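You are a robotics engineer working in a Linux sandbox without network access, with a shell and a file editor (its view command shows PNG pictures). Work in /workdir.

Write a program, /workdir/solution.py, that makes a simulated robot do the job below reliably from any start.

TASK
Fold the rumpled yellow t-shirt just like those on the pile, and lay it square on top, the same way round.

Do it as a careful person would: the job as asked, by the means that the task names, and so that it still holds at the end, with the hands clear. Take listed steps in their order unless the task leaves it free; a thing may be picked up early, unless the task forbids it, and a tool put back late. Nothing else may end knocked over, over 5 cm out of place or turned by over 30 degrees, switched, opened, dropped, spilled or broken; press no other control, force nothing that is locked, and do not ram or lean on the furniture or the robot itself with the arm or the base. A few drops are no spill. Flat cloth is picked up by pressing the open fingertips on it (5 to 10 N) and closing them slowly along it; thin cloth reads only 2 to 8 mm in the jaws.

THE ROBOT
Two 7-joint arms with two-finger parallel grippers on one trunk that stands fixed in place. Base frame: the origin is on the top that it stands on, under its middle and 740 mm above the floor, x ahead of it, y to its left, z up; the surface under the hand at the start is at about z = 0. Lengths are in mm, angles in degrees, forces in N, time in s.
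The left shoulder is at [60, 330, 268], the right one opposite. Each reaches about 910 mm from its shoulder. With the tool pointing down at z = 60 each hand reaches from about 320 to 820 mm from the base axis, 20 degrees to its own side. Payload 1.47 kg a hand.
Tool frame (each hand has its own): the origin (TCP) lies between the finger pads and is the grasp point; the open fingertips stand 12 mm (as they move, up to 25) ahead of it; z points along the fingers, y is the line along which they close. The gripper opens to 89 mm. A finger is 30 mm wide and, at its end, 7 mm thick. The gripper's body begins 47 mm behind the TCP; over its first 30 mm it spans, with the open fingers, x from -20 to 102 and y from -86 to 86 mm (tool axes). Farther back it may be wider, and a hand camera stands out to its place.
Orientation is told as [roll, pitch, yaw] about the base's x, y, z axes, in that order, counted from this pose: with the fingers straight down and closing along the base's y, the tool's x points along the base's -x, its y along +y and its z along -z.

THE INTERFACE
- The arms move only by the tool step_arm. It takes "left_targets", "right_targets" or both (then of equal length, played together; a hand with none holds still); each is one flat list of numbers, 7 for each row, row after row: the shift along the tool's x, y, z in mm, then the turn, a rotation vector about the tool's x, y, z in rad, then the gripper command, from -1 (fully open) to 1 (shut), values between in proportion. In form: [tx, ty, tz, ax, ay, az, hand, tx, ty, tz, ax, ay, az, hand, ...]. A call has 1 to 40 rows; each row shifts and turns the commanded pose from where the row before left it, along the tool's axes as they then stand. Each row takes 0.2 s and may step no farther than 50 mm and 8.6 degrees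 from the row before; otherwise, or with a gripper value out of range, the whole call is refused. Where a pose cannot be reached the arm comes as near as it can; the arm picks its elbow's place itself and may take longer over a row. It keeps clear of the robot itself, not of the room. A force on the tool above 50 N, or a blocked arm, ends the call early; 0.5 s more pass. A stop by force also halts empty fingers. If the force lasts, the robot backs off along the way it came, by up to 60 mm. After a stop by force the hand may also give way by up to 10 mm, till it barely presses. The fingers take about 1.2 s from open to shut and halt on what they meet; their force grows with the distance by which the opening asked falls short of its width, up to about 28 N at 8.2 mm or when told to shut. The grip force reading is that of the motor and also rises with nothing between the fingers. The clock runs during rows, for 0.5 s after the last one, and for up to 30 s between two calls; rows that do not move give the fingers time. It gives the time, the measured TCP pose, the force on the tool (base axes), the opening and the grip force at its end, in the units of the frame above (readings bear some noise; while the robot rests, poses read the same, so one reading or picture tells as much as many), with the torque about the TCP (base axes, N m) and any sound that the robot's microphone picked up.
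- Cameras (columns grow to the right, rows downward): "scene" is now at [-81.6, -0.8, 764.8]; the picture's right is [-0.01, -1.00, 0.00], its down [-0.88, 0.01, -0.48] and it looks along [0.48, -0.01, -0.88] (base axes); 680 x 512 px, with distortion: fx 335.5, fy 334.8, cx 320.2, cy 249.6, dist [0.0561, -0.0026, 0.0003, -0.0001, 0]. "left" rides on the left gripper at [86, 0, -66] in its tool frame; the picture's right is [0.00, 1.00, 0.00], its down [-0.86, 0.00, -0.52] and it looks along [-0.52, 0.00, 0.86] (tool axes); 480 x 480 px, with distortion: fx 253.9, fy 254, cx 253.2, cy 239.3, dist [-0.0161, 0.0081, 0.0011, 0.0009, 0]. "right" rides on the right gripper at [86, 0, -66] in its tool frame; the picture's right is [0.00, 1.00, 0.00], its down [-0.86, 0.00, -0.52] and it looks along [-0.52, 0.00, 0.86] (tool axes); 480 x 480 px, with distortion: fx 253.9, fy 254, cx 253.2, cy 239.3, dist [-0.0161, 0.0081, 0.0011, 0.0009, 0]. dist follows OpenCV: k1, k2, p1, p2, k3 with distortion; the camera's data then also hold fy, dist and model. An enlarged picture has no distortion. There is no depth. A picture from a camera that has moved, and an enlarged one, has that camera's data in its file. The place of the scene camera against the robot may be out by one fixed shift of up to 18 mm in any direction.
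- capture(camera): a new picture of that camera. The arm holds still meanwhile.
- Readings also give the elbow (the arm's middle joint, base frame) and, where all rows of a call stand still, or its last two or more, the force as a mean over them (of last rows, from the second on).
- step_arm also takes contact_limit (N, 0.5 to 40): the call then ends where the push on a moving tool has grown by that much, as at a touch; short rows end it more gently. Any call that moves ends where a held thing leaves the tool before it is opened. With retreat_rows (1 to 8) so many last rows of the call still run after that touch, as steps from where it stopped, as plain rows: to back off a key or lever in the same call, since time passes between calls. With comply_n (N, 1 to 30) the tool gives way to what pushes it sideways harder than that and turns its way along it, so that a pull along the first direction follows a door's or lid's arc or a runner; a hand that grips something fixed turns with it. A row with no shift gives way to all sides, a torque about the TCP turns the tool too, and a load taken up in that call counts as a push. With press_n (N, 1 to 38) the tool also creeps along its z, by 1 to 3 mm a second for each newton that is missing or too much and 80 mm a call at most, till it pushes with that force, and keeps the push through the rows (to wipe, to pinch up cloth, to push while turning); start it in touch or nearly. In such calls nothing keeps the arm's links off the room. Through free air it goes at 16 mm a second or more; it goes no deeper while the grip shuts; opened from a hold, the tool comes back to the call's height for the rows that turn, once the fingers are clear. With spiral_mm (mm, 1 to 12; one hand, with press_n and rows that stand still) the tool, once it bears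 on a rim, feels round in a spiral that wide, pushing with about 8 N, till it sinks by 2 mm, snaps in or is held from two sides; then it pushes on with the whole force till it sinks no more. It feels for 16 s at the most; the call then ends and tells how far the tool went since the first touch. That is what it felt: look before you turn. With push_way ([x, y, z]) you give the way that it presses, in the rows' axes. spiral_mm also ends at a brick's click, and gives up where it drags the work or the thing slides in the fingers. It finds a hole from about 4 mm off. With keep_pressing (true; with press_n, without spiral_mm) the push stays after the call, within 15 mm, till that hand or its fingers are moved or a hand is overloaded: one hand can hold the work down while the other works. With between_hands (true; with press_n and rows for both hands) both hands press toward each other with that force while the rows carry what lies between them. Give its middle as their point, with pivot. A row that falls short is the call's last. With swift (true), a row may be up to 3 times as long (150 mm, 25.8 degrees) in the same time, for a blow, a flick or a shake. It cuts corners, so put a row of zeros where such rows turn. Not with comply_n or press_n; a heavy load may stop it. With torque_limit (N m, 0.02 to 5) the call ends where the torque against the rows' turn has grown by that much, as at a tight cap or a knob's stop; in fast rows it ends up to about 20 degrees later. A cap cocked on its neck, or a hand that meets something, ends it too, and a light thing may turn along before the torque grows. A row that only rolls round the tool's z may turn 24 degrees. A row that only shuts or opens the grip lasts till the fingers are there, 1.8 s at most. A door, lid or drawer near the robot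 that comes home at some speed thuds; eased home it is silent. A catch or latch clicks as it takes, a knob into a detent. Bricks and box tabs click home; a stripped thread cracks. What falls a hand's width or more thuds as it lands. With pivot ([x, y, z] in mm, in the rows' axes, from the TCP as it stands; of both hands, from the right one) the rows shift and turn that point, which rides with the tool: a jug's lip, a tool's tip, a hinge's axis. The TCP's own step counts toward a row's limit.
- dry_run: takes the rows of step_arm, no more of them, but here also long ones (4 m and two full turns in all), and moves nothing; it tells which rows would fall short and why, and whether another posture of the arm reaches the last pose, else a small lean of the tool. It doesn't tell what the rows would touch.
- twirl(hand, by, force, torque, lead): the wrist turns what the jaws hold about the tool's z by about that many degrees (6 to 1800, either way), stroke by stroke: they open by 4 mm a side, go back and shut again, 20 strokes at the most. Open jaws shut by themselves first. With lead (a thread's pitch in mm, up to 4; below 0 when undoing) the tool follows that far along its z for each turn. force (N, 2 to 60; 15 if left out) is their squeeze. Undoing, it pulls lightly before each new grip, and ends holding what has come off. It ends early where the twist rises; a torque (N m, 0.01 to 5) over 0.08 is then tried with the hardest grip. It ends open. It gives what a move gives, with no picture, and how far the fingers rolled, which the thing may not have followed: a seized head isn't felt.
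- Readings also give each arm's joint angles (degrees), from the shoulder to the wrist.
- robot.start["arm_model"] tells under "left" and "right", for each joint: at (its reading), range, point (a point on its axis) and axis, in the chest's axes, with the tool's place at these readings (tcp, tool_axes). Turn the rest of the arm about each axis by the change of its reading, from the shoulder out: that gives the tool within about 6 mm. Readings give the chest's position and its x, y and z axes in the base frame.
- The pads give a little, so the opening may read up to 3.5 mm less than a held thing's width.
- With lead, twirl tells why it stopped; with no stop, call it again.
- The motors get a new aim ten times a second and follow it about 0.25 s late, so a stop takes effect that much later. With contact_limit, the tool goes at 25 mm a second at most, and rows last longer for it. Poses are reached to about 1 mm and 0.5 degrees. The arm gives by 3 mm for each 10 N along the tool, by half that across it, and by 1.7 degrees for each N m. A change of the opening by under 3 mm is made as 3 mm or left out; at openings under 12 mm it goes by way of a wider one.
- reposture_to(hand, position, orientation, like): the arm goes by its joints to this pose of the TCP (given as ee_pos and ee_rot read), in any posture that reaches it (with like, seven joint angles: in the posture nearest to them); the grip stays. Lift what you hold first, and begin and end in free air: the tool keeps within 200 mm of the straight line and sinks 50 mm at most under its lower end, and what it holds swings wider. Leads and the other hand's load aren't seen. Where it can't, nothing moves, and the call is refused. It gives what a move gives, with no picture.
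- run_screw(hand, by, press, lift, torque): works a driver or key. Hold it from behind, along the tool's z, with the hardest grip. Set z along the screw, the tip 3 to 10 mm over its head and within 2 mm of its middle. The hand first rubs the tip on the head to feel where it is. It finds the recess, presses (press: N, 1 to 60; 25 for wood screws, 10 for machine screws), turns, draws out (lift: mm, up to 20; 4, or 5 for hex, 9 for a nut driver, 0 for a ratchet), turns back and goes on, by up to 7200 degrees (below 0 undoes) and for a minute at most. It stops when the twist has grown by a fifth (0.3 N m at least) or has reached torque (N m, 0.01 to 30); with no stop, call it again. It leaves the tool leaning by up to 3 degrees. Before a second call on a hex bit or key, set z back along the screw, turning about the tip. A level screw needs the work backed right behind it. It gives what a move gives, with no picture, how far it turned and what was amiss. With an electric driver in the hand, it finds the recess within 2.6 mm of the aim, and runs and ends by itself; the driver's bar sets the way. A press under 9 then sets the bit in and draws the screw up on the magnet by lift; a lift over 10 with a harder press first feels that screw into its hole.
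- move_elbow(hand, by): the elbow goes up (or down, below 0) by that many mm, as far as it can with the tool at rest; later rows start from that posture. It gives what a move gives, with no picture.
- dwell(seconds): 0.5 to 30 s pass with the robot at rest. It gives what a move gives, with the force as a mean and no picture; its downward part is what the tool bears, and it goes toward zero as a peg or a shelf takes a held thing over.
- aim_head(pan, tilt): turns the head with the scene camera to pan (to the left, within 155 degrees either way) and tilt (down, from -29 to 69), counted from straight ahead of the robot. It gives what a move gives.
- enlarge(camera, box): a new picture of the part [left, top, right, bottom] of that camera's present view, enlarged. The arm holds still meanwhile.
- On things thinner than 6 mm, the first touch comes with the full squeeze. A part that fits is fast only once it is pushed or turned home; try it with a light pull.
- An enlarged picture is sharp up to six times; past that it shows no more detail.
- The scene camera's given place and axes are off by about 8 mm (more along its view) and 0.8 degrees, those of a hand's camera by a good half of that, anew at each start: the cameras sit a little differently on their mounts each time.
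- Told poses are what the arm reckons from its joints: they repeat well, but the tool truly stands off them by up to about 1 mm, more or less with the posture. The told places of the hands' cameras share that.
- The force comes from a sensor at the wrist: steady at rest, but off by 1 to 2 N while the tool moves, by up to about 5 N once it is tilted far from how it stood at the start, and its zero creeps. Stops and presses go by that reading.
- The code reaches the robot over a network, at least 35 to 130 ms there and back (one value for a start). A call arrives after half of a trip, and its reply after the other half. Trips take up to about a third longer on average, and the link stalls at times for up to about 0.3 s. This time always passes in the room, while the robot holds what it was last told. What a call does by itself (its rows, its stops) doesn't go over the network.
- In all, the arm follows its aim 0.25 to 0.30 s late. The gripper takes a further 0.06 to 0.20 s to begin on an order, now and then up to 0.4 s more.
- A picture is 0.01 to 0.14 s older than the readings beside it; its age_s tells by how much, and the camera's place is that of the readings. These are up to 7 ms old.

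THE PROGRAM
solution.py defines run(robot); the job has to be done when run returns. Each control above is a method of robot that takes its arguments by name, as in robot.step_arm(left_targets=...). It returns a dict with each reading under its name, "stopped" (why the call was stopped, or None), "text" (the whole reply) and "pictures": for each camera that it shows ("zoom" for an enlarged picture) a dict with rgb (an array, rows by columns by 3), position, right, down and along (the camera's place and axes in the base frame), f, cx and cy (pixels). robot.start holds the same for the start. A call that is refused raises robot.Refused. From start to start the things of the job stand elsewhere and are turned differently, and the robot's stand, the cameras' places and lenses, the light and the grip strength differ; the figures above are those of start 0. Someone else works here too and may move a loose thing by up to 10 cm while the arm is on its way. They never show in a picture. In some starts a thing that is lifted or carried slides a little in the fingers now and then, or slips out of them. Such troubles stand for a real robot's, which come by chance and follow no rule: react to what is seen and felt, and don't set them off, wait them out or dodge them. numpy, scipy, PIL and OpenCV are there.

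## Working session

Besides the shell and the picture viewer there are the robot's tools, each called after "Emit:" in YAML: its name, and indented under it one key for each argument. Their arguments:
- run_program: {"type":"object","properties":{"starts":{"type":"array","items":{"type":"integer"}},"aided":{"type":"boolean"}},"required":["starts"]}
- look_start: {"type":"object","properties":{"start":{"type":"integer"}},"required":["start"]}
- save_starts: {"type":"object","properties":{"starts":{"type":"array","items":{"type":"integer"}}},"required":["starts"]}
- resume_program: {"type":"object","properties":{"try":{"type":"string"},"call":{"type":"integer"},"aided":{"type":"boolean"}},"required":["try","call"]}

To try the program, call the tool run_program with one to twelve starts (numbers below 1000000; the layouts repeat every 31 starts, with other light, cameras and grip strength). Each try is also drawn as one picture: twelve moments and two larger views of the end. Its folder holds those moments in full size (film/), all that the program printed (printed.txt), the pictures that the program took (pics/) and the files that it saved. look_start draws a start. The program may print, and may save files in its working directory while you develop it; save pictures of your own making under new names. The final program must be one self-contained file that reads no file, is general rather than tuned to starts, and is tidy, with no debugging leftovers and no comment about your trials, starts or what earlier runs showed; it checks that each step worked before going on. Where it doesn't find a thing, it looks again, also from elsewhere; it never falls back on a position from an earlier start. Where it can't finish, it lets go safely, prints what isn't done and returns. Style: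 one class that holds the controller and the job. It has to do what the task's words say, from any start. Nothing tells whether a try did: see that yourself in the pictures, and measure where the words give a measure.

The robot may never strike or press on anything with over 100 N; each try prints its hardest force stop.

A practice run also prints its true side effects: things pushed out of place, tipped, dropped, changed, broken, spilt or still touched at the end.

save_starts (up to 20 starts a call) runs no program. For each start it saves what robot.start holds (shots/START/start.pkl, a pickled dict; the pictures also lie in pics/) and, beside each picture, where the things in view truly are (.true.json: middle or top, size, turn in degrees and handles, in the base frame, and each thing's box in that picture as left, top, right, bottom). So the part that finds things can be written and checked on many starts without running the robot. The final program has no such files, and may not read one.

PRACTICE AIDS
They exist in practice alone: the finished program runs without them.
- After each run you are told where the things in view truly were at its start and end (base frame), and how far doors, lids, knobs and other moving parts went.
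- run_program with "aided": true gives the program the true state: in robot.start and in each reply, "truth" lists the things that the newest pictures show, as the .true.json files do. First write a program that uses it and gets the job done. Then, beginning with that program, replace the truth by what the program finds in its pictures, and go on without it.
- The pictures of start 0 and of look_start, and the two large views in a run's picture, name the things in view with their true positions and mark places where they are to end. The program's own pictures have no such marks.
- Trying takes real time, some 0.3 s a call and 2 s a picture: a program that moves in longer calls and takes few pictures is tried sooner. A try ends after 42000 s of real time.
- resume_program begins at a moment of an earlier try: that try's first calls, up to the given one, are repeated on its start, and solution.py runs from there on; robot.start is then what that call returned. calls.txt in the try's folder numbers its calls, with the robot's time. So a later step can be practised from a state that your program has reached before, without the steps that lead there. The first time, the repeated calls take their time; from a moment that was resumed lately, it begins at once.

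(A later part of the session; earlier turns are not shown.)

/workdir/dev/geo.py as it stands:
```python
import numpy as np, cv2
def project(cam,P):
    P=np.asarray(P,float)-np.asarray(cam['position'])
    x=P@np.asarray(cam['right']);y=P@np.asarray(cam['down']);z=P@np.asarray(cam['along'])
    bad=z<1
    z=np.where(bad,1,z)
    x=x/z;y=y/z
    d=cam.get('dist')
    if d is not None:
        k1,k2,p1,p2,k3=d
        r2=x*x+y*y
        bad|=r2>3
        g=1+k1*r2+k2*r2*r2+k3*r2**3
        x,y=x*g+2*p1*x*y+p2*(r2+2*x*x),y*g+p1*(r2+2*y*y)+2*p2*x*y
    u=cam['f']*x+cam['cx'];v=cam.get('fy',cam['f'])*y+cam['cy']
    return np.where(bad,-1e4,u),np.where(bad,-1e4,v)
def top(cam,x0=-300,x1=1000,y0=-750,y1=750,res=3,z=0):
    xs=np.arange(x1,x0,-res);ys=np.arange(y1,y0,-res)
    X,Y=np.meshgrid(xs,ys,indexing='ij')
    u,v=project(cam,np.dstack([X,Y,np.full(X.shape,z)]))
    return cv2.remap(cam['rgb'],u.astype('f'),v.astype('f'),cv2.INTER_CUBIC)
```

View /tmp/maps.png

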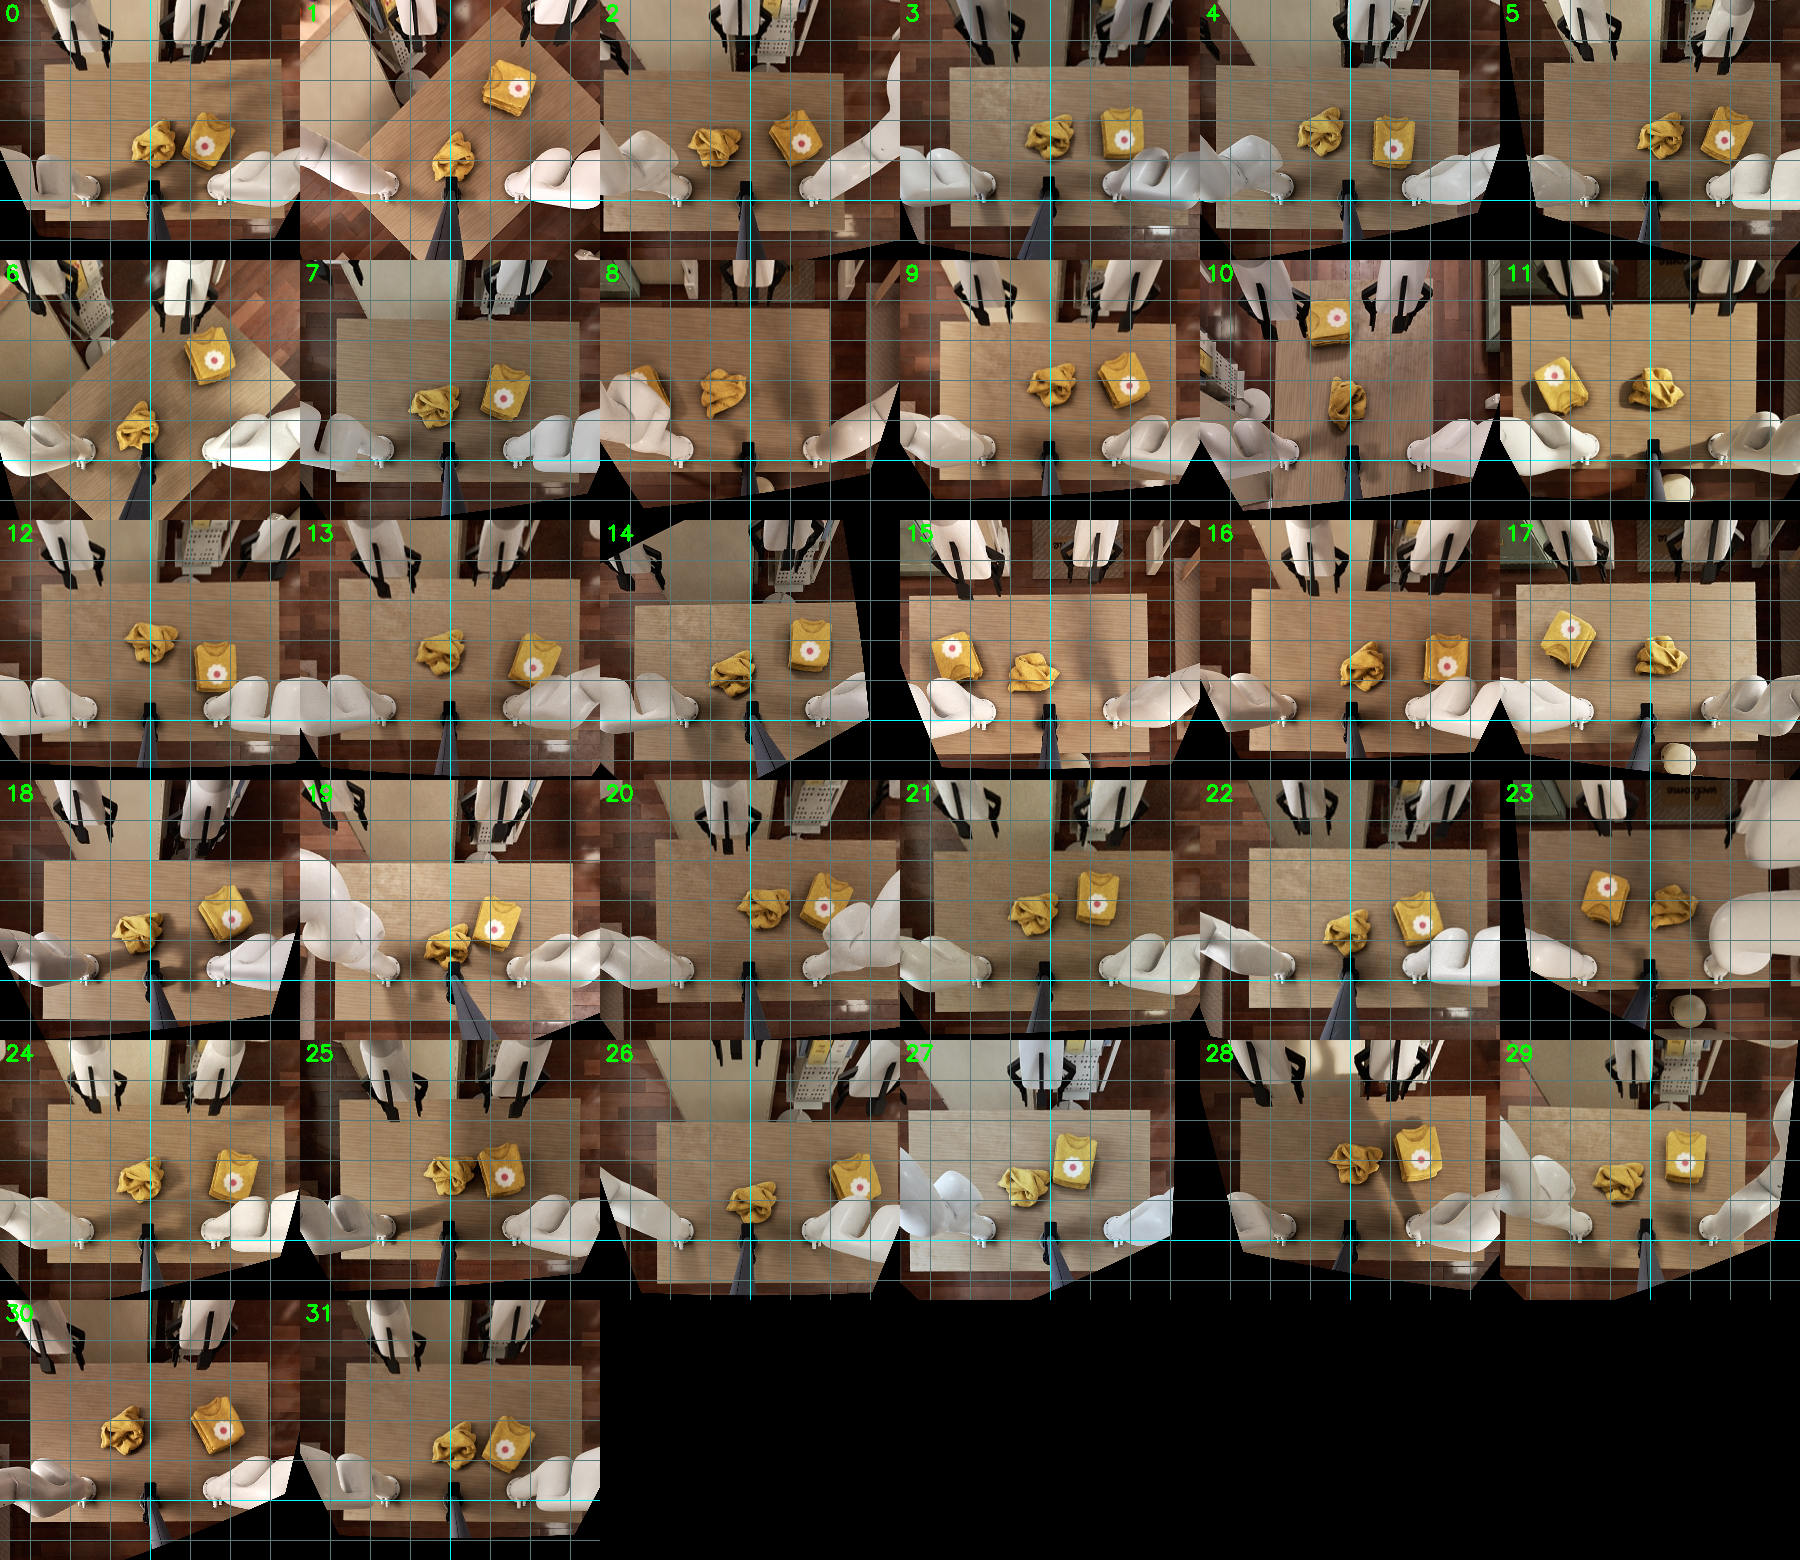

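```bash
cd /workdir; which gcc g++ cc clang tcc rustc go ffmpeg; python3 -c "
import pkgutil
print([m.name for m in pkgutil.iter_modules() if 'site-packages' in str(m.module_finder)])"; lscpu | grep -E 'Model name|Flags' | cut -c1-300; df -h /workdir | tail -1
cat > dev/base.py <<'E'
import time
import numpy as np, cv2
from scipy.spatial.transform import Rotation as Rot, Slerp
R0=np.diag([-1.,1,-1])
def rpy(r,p,y): return Rot.from_euler('xyz',[r,p,y],degrees=True).as_matrix()@R0
def down(yaw): return rpy(0,0,yaw)
class B:
    def __init__(s,robot):
        s.r=robot; s.last=robot.start; s.g={}; s.p={}; s.R={}; s.n=0
        for h in('left','right'):
            s.g[h]=-1. if s.last[h+'_gripper_width']>30 else 1.
        s.sync()
    def sync(s,hands=('left','right')):
        for h in hands:
            s.p[h]=np.array(s.last[h+'_ee_pos'],float); s.R[h]=rpy(*s.last[h+'_ee_rot'])
    def path(s,h,way,step,turn):
        out=[];p,R,g=s.p[h],s.R[h],s.g[h]
        return out
    def go(s,step=40,turn=8,n=None,grip=None,**kw):
        goals={h:kw.pop(h) for h in('left','right') if h in kw}
        G={}
        for h,v in goals.items():
            p=s.p[h] if v[0] is None else np.array(v[0],float)
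            R=s.R[h] if len(v)<2 or v[1] is None else v[1]
            g=s.g[h] if len(v)<3 else v[2]
            G[h]=(p,R,g)
        if n is None:
            n=1
            for h,(p,R,g) in G.items():
                n=max(n,int(np.ceil(np.linalg.norm(p-s.p[h])/step)),int(np.ceil(np.degrees(Rot.from_matrix(s.R[h].T@R).magnitude())/turn)))
        P={}
        for h,(p,R,g) in G.items():
            w=Rot.from_matrix(s.R[h].T@R).as_rotvec()
            P[h]=[(s.p[h]+(p-s.p[h])*t,s.R[h]@Rot.from_rotvec(w*t).as_matrix(),s.g[h]+(g-s.g[h])*t) for t in np.arange(1,n+1)/n]
        return s.play(P,**kw)
    def play(s,P,**kw):
        n=len(next(iter(P.values())))
        for i in range(0,n,40):
            a={}
            for h,L in P.items():
                rows=[];p,R=s.p[h],s.R[h]
                for q,Q,g in L[i:i+40]:
                    rows+=[*(R.T@(q-p)),*Rot.from_matrix(R.T@Q).as_rotvec(),g];p,R=q,Q
                a[h+'_targets']=[float(x) for x in rows]
                s.p[h],s.R[h],s.g[h]=p,R,g
            t=time.time()
            s.last=s.r.step_arm(**a,**kw); s.n+=1
            s.show(P,time.time()-t)
            if s.last['stopped'] or 'press_n' in kw: s.sync(P)
            if s.last['stopped']: break
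        return s.last
    def show(s,hands,dt=0):
        L=s.last
        print(f"#{s.n} t={L['clock']} real={dt:.1f} stop={L['stopped']} pics={list(L.get('pictures',{}))}")
        for h in hands:
            print('   ',h,L[h+'_ee_pos'],L[h+'_ee_rot'],'err',np.round(np.array(L[h+'_ee_pos'])-s.p[h],1),'F',L[h+'_wrist_force'],'w',L[h+'_gripper_width'],L[h+'_finger_force'],'q',L[h+'_joint angles'])
    def cap(s,c='scene'):
        s.n+=1
        t=time.time(); r=s.r.capture(camera=c); print(f'#{s.n} cap',c,round(time.time()-t,1)); return r['pictures'][c]
    def zoom(s,box,c='scene'):
        s.n+=1
        t=time.time(); r=s.r.enlarge(camera=c,box=[int(b) for b in box]); print(f'#{s.n} zoom',c,round(time.time()-t,1),r['pictures']['zoom']['rgb'].shape); return r['pictures']['zoom']
E
cat > dev/e1.py <<'E'
def run(robot):
    b=B(robot)
    r=b.go(left=([400,330,350],),right=([400,-330,350],))
    print(r['text'])
    b.zoom([260,190,500,340])
    b.zoom([375,205,490,325])
    b.go(left=([276,-11,150],))
    b.go(left=([276,-11,15],),contact_limit=8)
    r=b.go(left=(None,None,1),n=8)
    b.go(left=([330,60,500],))
    print(r['text'])
    b.cap()
    b.cap('right')
E
cat dev/base.py dev/e1.py > solution.py
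```

```text
['OpenGL', 'PIL', 'absl', 'etils', 'fsspec', 'glfw', 'importlib_resources', 'mujoco', 'numpy', 'scipy', 'typing_extensions', 'zipp']
/dev/vda        252G  1.5G   80G   2% /
which: no gcc in (/usr/local/sbin:/usr/local/bin:/usr/sbin:/usr/bin:/sbin:/bin)
which: no g++ in (/usr/local/sbin:/usr/local/bin:/usr/sbin:/usr/bin:/sbin:/bin)
which: no cc in (/usr/local/sbin:/usr/local/bin:/usr/sbin:/usr/bin:/sbin:/bin)
which: no clang in (/usr/local/sbin:/usr/local/bin:/usr/sbin:/usr/bin:/sbin:/bin)
which: no tcc in (/usr/local/sbin:/usr/local/bin:/usr/sbin:/usr/bin:/sbin:/bin)
which: no rustc in (/usr/local/sbin:/usr/local/bin:/usr/sbin:/usr/bin:/sbin:/bin)
which: no go in (/usr/local/sbin:/usr/local/bin:/usr/sbin:/usr/bin:/sbin:/bin)
which: no ffmpeg in (/usr/local/sbin:/usr/local/bin:/usr/sbin:/usr/bin:/sbin:/bin)
bash: lscpu: command not found
```

Emit:
run_program:
  starts: [0]
  aided: true

```text
start 0: the program ran to its end; ended at 19 s after 9 calls; force stops 0; side effects: kt tee is still touched; picture: runs/003_start0/film.png
truly, at the start (base frame, mm): daisy t-shirt middle [276.0, -11.0, 26.0], its own corners (two of the hem, then the upper outer ends) [[295.0, -12.0, 1.0], [245.0, 32.0, 1.0], [213.0, 60.0, 5.0], [361.0, -61.0, 1.0]], the middle of its top edge [240.0, 98.0, 1.0], 24% lying open; folded daisy t-shirt middle [280.0, -265.0, 52.0], turned -119.0 degrees; folded daisy t-shirt middle [285.0, -259.0, 31.0], turned -118.0 degrees; folded daisy t-shirt middle [277.0, -262.0, 10.0], turned -121.0 degrees
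truly, at the end (base frame, mm): daisy t-shirt middle [329.0, 56.0, 462.0], its own corners (two of the hem, then the upper outer ends) [[350.0, 59.0, 461.0], [298.0, 53.0, 413.0], [268.0, 84.0, 426.0], [399.0, 44.0, 419.0]], the middle of its top edge [300.0, 110.0, 390.0], 16% lying open; folded daisy t-shirt middle [280.0, -265.0, 52.0], turned -119.0 degrees; folded daisy t-shirt middle [285.0, -259.0, 31.0], turned -118.0 degrees; folded daisy t-shirt middle [277.0, -262.0, 10.0], turned -121.0 degrees
 angles: [71.6, -47.1, -45.3, 119.8, -31.6, 96.2, -146.6]
left_elbow: [36.0, 521.8, 494.9]
right_ee_pos: [399.0, -330.7, 350.6]
right_ee_rot: [0.0, 0.0, -0.1]
right_wrist_force: [-0.1, 0.1, 0.0]
right_torque: [-0.02, 0.0, 0.0]
right_gripper_width: 88.8
right_finger_force: 0.3
right_joint angles: [36.9, -31.3, -27.1, 121.9, -13.7, 86.5, -165.8]
right_elbow: [-14.9, -415.9, 542.9]
left joints allow a turn about the tool's z of: [70.0, -360.0]
right joints allow a turn about the tool's z of: [360.0, -70.0]
chest position: [0.1, -0.1, 268.2]
chest axes: [[1.0, 0.0, 0.0], [0.0, 1.0, 0.0], [0.0, 0.0, 1.0]]
head pan, tilt: [-0.6, 61.6]
#2 zoom scene 1.6 (513, 680, 3)
#3 zoom scene 1.4 (513, 680, 3)
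#4 t=4.9 real=7.7 stop=None pics=[]
    left [275.6, -10.4, 149.1] [0.3, 0.0, 0.1] err [-0.4  0.6 -0.9] F [-0.3, 0.5, 0.1] w 88.8 0.1 q [96.8, -8.0, -38.6, 137.7, -6.9, 49.0, -116.9]
#5 t=10.8 real=85.7 stop=stopped in row 4 (left hand): the force on the tool changed by as much as was asked; the commanded pose now lies on the row's line, as far along as the tool got pics=[]
    left [276.7, -11.6, 28.1] [0.0, 0.0, 0.1] err [ 0.7 -0.6 13.1] F [-0.1, 0.2, 4.0] w 89.2 0.9 q [95.5, 13.4, -36.0, 142.3, 17.0, 27.9, -134.8]
#6 t=15.2 real=180.9 stop=None pics=[]
    left [279.2, -14.8, 37.4] [-0.5, -0.1, -0.1] err [ 2.5 -3.2  9.3] F [-0.7, 1.5, 24.8] w 21.2 26.1 q [95.6, 12.0, -36.5, 141.9, 15.4, 28.8, -133.9]
#7 t=18.6 real=144.4 stop=None pics=[]
    left [328.5, 60.2, 498.7] [0.2, -0.1, 0.1] err [-1.5  0.2 -1.3] F [-0.2, -0.1, -0.6] w 18.4 26.9 q [92.8, -12.8, -37.8, 81.2, -8.4, 108.9, -127.0]
clock: 15.2
left_ee_pos: [279.2, -14.8, 37.4]
left_ee_rot: [-0.5, -0.1, -0.1]
left_wrist_force: [-0.7, 1.5, 24.8]
left_mean force: [-0.63, 1.13, 17.22]
left_torque: [0.15, 0.22, -0.05]
left_gripper_width: 21.2
left_finger_force: 26.1
left_joint angles: [95.6, 12.0, -36.5, 141.9, 15.4, 28.8, -133.9]
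left_elbow: [81.0, 225.1, 546.0]
right_ee_pos: [399.2, -330.1, 350.5]
right_ee_rot: [-0.1, 0.0, -0.1]
right_wrist_force: [0.0, 0.2, -0.1]
right_mean force: [0.0, 0.03, 0.01]
right_torque: [-0.03, 0.02, 0.01]
right_gripper_width: 88.8
right_finger_force: 0.1
right_joint angles: [37.0, -31.2, -27.0, 121.9, -13.7, 86.5, -165.7]
right_elbow: [-14.9, -415.9, 542.9]
left joints allow a turn about the tool's z of: [50.0, -330.0]
chest position: [0.1, -0.1, 268.2]
chest axes: [[1.0, 0.0, 0.0002], [0.0, 1.0, 0.0], [-0.0002, 0.0, 1.0]]
head pan, tilt: [-0.6, 61.6]
#8 cap scene 13.9
#9 cap right 4.2
```

View /workdir/runs/003_start0/film.png

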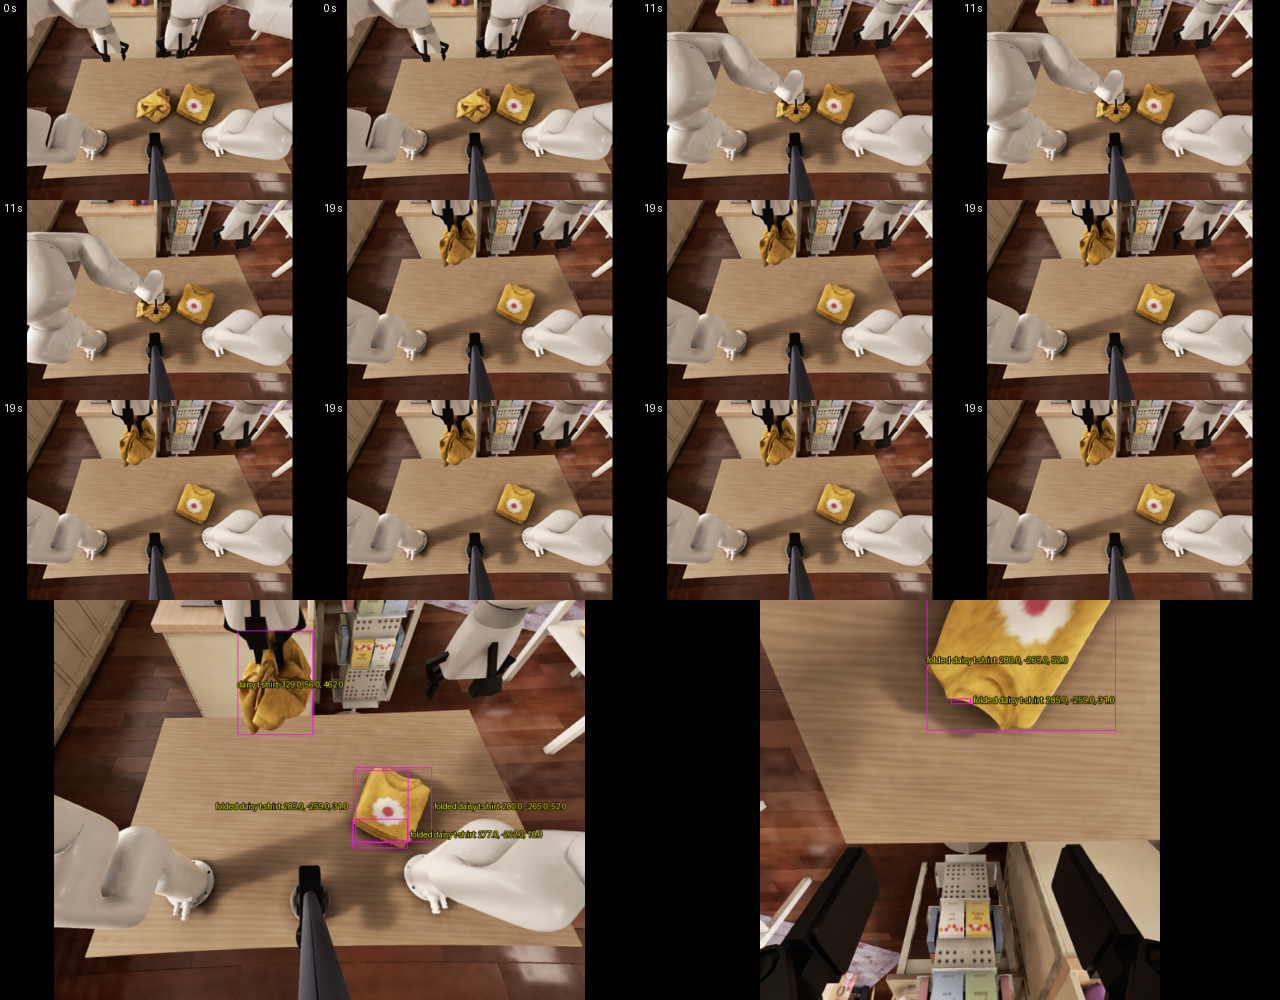

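```bash
cd /workdir; python3 -c "
from PIL import Image
a=Image.open('runs/003_start0/pics/002_zoom.png');b=Image.open('runs/003_start0/pics/003_zoom.png')
m=Image.new('RGB',(1360,513));m.paste(a,(0,0));m.paste(b,(680,0));m.save('/tmp/a.png')"; cat runs/003_start0/pics/003_zoom.json
```

```text
{"position": [-81.6, -0.9, 764.8], "right": [-0.0111, -0.9999, 0.0], "down": [-0.8793, 0.0098, -0.4762], "along": [0.4762, -0.0053, -0.8793], "f": 1437.1, "cx": -135.8, "cy": 191.0, "age_s": 0.088}
```

View /tmp/a.png

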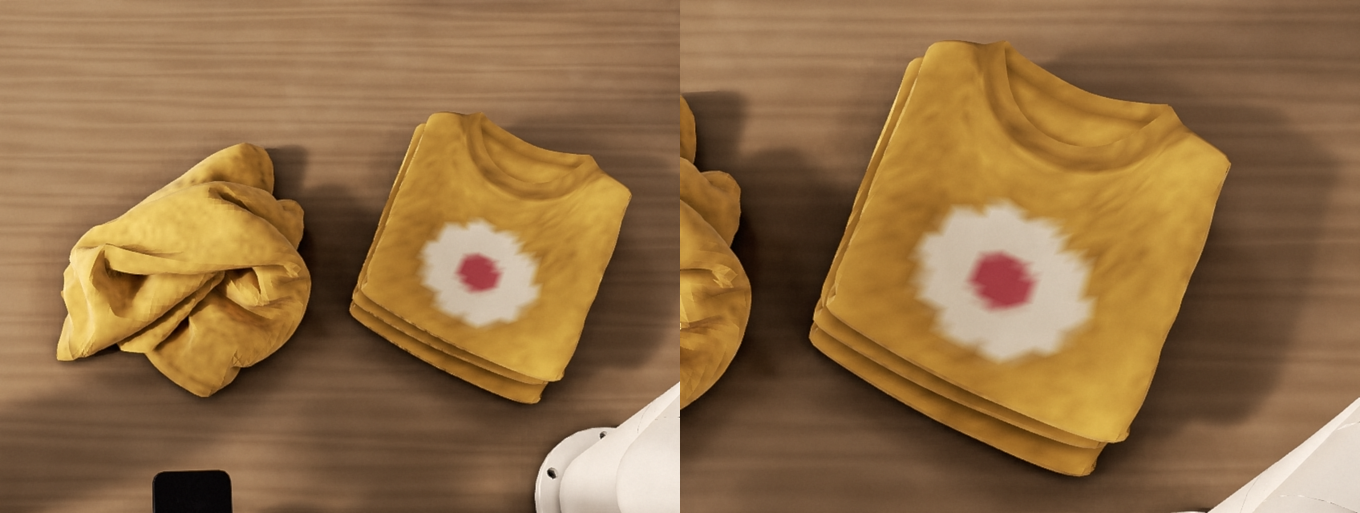

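```bash
cd /workdir
cat > dev/col.py <<'E'
import pickle,json,numpy as np,cv2
ims=[]
for s in [0,1,3,6,8,10,11,14,15,19,21,23,27,28,29,26]:
    d=pickle.load(open(f'../shots/{s}/start.pkl','rb'))
    im=cv2.GaussianBlur(d['pictures']['scene']['rgb'].astype('f'),(0,0),0.8)+4
    R,G,Bl=im[...,0],im[...,1],im[...,2]
    y=np.log(G/Bl)-0.5*np.log(R/G)
    v=np.clip(y*200,0,255).astype('uint8')
    ims.append(cv2.applyColorMap(v,cv2.COLORMAP_JET)[80:400,110:570])
cv2.imwrite('/tmp/a.png',np.vstack([np.hstack(ims[i:i+4]) for i in range(0,16,4)]))
E
cd dev; python3 col.py
```

```text
(no output)
```

View /tmp/a.png

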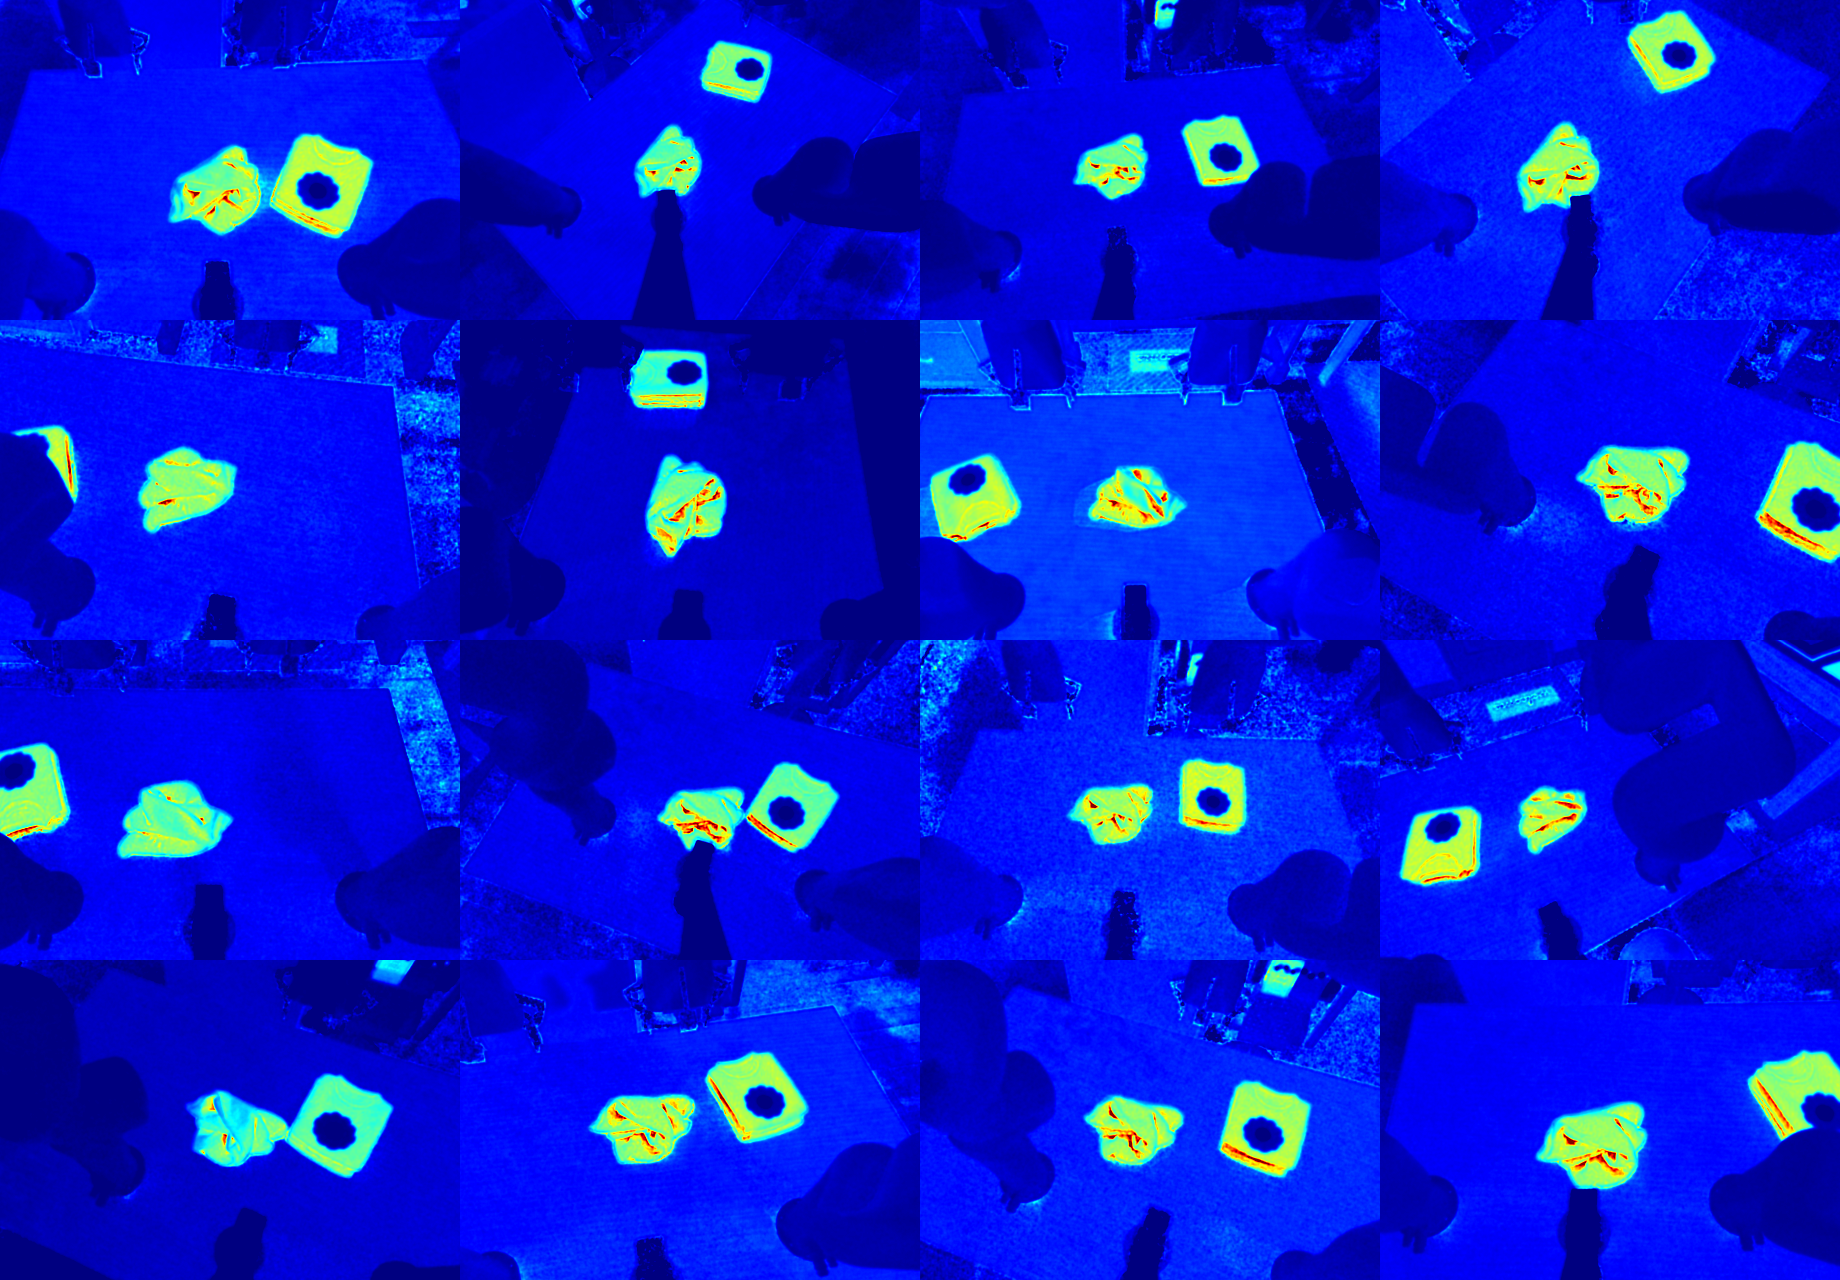

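```bash
cd /workdir; cat > dev/kin.py <<'E'
import numpy as np,pickle
from scipy.spatial.transform import Rotation as Rot
R0=np.diag([-1.,1,-1])
def rpy(r,p,y): return Rot.from_euler('xyz',[r,p,y],degrees=True).as_matrix()@R0
M=pickle.load(open('/workdir/shots/0/start.pkl','rb'))['arm_model']
CH=np.array([0,0,268.])
def rod(a,t):
    K=np.array([[0,-a[2],a[1]],[a[2],0,-a[0]],[-a[1],a[0],0]]);return np.eye(3)+np.sin(t)*K+(1-np.cos(t))*K@K
def fk(h,q):
    m=M[h];R=np.eye(3);t=np.zeros(3);A=[];P=[]
    for a,p,d in zip(np.array(m['axis']),np.array(m['point']),np.radians(np.array(q)-m['at'])):
        a=a/np.linalg.norm(a)
        A.append(R@a);P.append(R@p+t+CH);Q=rod(a,d)
        t=t+R@(p-Q@p);R=R@Q
    return R@m['tcp']+t+CH,R@np.array(m['tool_axes']).T,np.array(A),np.array(P)
def ik(h,p,R,q,it=60):
    q=np.array(q,float);lo,hi=np.array(M[h]['range']).T
    for i in range(it):
        x,Q,A,P=fk(h,q)
        e=np.r_[(p-x)/300,Rot.from_matrix(R@Q.T).as_rotvec()]
        if np.abs(e).max()<1e-3:break
        J=np.vstack([np.cross(A,x-P).T/300,A.T])
        w=np.ones(7)
        for k in range(2):
            dq=np.degrees(w*((J*w).T@np.linalg.solve((J*w)@(J*w).T+1e-3*np.eye(6),e)))
            w=np.where(((q>=hi-1)&(dq>0))|((q<=lo+1)&(dq<0)),0,w)
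        dq*=min(1,10/max(np.abs(dq).max(),1e-9))
        q=np.clip(q+dq,lo+1,hi-1)
    x,Q,A,P=fk(h,q)
    return q,np.linalg.norm(x-p),np.degrees(Rot.from_matrix(R@Q.T).magnitude())
if __name__=='__main__':
    q0=M['left']['at']
    print(fk('left',[96.8, -8.0, -38.6, 137.7, -6.9, 49.0, -116.9])[0])
    for pitch,yaw in((0,0),(-30,-30),(-60,-30),(-90,-30)):
      print(pitch,yaw,'max z at rows x, cols y')
      for x in(250,350,450,550,650):
        row=[]
        for y in(300,150,0,-150,-300):
            best=-1;q=q0
            for z in range(20,1100,40):
                q,e,a=ik('left',np.array([x,y,z]),rpy(0,pitch,yaw),q)
                if e<2 and a<1:best=z
            row.append(best)
        print(x,row)
E
cd dev; time python3 kin.py
```

```text
[275.88644093 -10.4200329  148.89603791]
0 0 max z at rows x, cols y
250 [660, 620, 580, 500, 300]
350 [620, 580, 540, 420, 220]
450 [580, 540, 500, 380, -1]
550 [500, 460, 420, 220, -1]
650 [420, 340, 260, -1, -1]
-30 -30 max z at rows x, cols y
250 [540, 540, 700, 620, 460]
350 [700, 700, 660, 580, 460]
450 [660, 660, 620, 540, 380]
550 [620, 620, 580, 500, 260]
650 [500, 540, 460, 380, -1]
-60 -30 max z at rows x, cols y
250 [700, 700, 820, 740, 620]
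350 [700, 700, 820, 740, 620]
450 [660, 820, 780, 660, 580]
550 [620, 620, 740, 660, 500]
650 [540, 500, 660, 580, 380]
-90 -30 max z at rows x, cols y
250 [820, 980, 940, 860, 780]
350 [820, 820, 940, 860, 740]
450 [940, 940, 780, 860, 700]
550 [740, 900, 860, 780, 660]
650 [700, 700, 660, 740, 540]
real	0m32.547s
user	0m32.597s
sys	0m0.052s
```

```bash
cd /workdir; cat > dev/vis.py <<'E'
def yellow(rgb):
    im=cv2.GaussianBlur(rgb.astype('f'),(0,0),0.8)+4
    return np.log(im[...,1]/im[...,2])-0.5*np.log(im[...,0]/im[...,1])
X1,Y1,RES=800,600,2
def topmap(cam,z=5): return top(cam,x0=60,x1=X1,y0=-Y1,y1=Y1,res=RES,z=z)
def px2w(u,v): return np.stack([X1-RES*np.asarray(v,float),Y1-RES*np.asarray(u,float)],-1)
def w2px(p): p=np.asarray(p,float); return np.stack([(Y1-p[...,1])/RES,(X1-p[...,0])/RES],-1)
def clothmask(im,pile):
    m=(yellow(im)>0.42).astype('uint8')
    cv2.circle(m,tuple(int(a) for a in w2px(pile[:2]*1.06)),int(160/RES),0,-1)
    m=cv2.morphologyEx(m,cv2.MORPH_OPEN,np.ones((3,3),'uint8'))
    n,l,st,_=cv2.connectedComponentsWithStats(m)
    return l==1+np.argmax(st[1:,4])
def tablezoom(b,x0=100,x1=720,y0=-420,y1=420):
    cam=b.scene
    u,v=project(cam,np.array([[x,y,0] for x in(x0,x1) for y in(y0,y1)]))
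    return b.zoom([max(0,u.min()),max(0,v.min()),min(680,u.max()),min(512,v.max())])
def wrapyaw(h,yaw):
    lo=-55 if h=='left' else -125
    return (yaw-lo)%180+lo
def pinch(b,h,p,d,z=17):
    yaw=wrapyaw(h,np.degrees(np.arctan2(d[1],d[0])))
    b.go(**{h:([p[0],p[1],130],down(yaw),-1)},step=48,turn=8.4)
    b.go(**{h:([p[0],p[1],z],)},step=30)
    b.go(**{h:(None,None,1)},n=8,press_n=7)
E
cat > dev/e2.py <<'E'
def run(robot):
    b=B(robot)
    T=robot.start['truth']
    T=T['things'] if isinstance(T,dict) else T
    sh=[x for x in T if x['name']=='daisy t-shirt'][0]
    pile=np.array([x for x in T if x['name'].startswith('folded')][0]['centre'])
    b.go(left=([380,330,330],),right=([380,-330,330],))
    b.scene=robot.aim_head(pan=0,tilt=55)['pictures'].get('scene') or b.cap()
    c=np.array(sh['centre'][:2]);C=np.array(sh['corners'])[:,:2]
    if abs(c[0]-327)<3:
        b.go(left=([500,330,40],))
        for g in(-1,-.6,-.2,.2,.6,1):
            b.go(left=([500,330,32 if g>-1 else 20],None,g),n=3)
            b.go(left=([500,330,5],),n=14,contact_limit=4)
            b.go(left=([500,330,32],),n=1)
        r=robot.dry_run(left_targets=[0,-900,-100,0,0,0,0]); print({k:v for k,v in r.items()})
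        r=robot.dry_run(left_targets=[0,0,-100,0,0,1.5,0,0,0,0,0,0,1.,0]); print(r['text'])
        b.go(left=([400,300,200],None,-1))
    near=lambda q:C[np.argmin(np.linalg.norm(C-np.array(q[:2]),axis=1))]
    tip=near(sh['neck']) if c[0] in(327,295,379) else near(sh['own_corners'][3])
    d=(tip-c)/np.linalg.norm(tip-c)
    print('tip',tip,d)
    tablezoom(b)
    pinch(b,'left',tip-18*d,d)
    b.go(left=([b.p['left'][0],b.p['left'][1],200],),step=45)
    h,o,s='left','right',1
    for k in range(2):
        b.go(**{h:([420,s*30,690],rpy(0,-60,-s*30))},step=45)
        b.go(**{h:(None,)},n=3)
        print([x for x in b.last.get('truth',[]) if 'folded' not in x['name']])
        b.zoom([170,0,510,255])
        b.go(**{h:([500,-s*110,560],rpy(0,-45,-s*30))},step=45)
        b.go(**{h:([500,s*330,70],rpy(0,0,0))},step=45)
        im=topmap(tablezoom(b)); m=clothmask(im,pile)
        v,u=np.nonzero(m);P=px2w(u,v)
        dist=np.linalg.norm(P-b.p[h][:2],axis=1);tip=P[np.argmax(dist)]
        q=P[np.linalg.norm(P-tip,axis=1)<50].mean(0);d=(tip-q)/np.linalg.norm(tip-q)
        print('tip',tip,d,dist.max())
        pinch(b,o,tip-18*d,d)
        if k==0:
            b.go(**{h:(None,None,-1)},n=4)
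            b.go(**{h:([380,s*330,330],),o:([b.p[o][0],b.p[o][1],200],)},step=45)
        h,o,s=o,h,-s
    L=np.linalg.norm(b.p['left'][:2]-b.p['right'][:2])
    b.go(left=([450,L/2,400],down(0)),right=([450,-L/2,400],down(0)),step=45)
    b.cap()
E
cat dev/base.py dev/geo.py dev/vis.py dev/e2.py > solution.py
```

```text
(no output)
```

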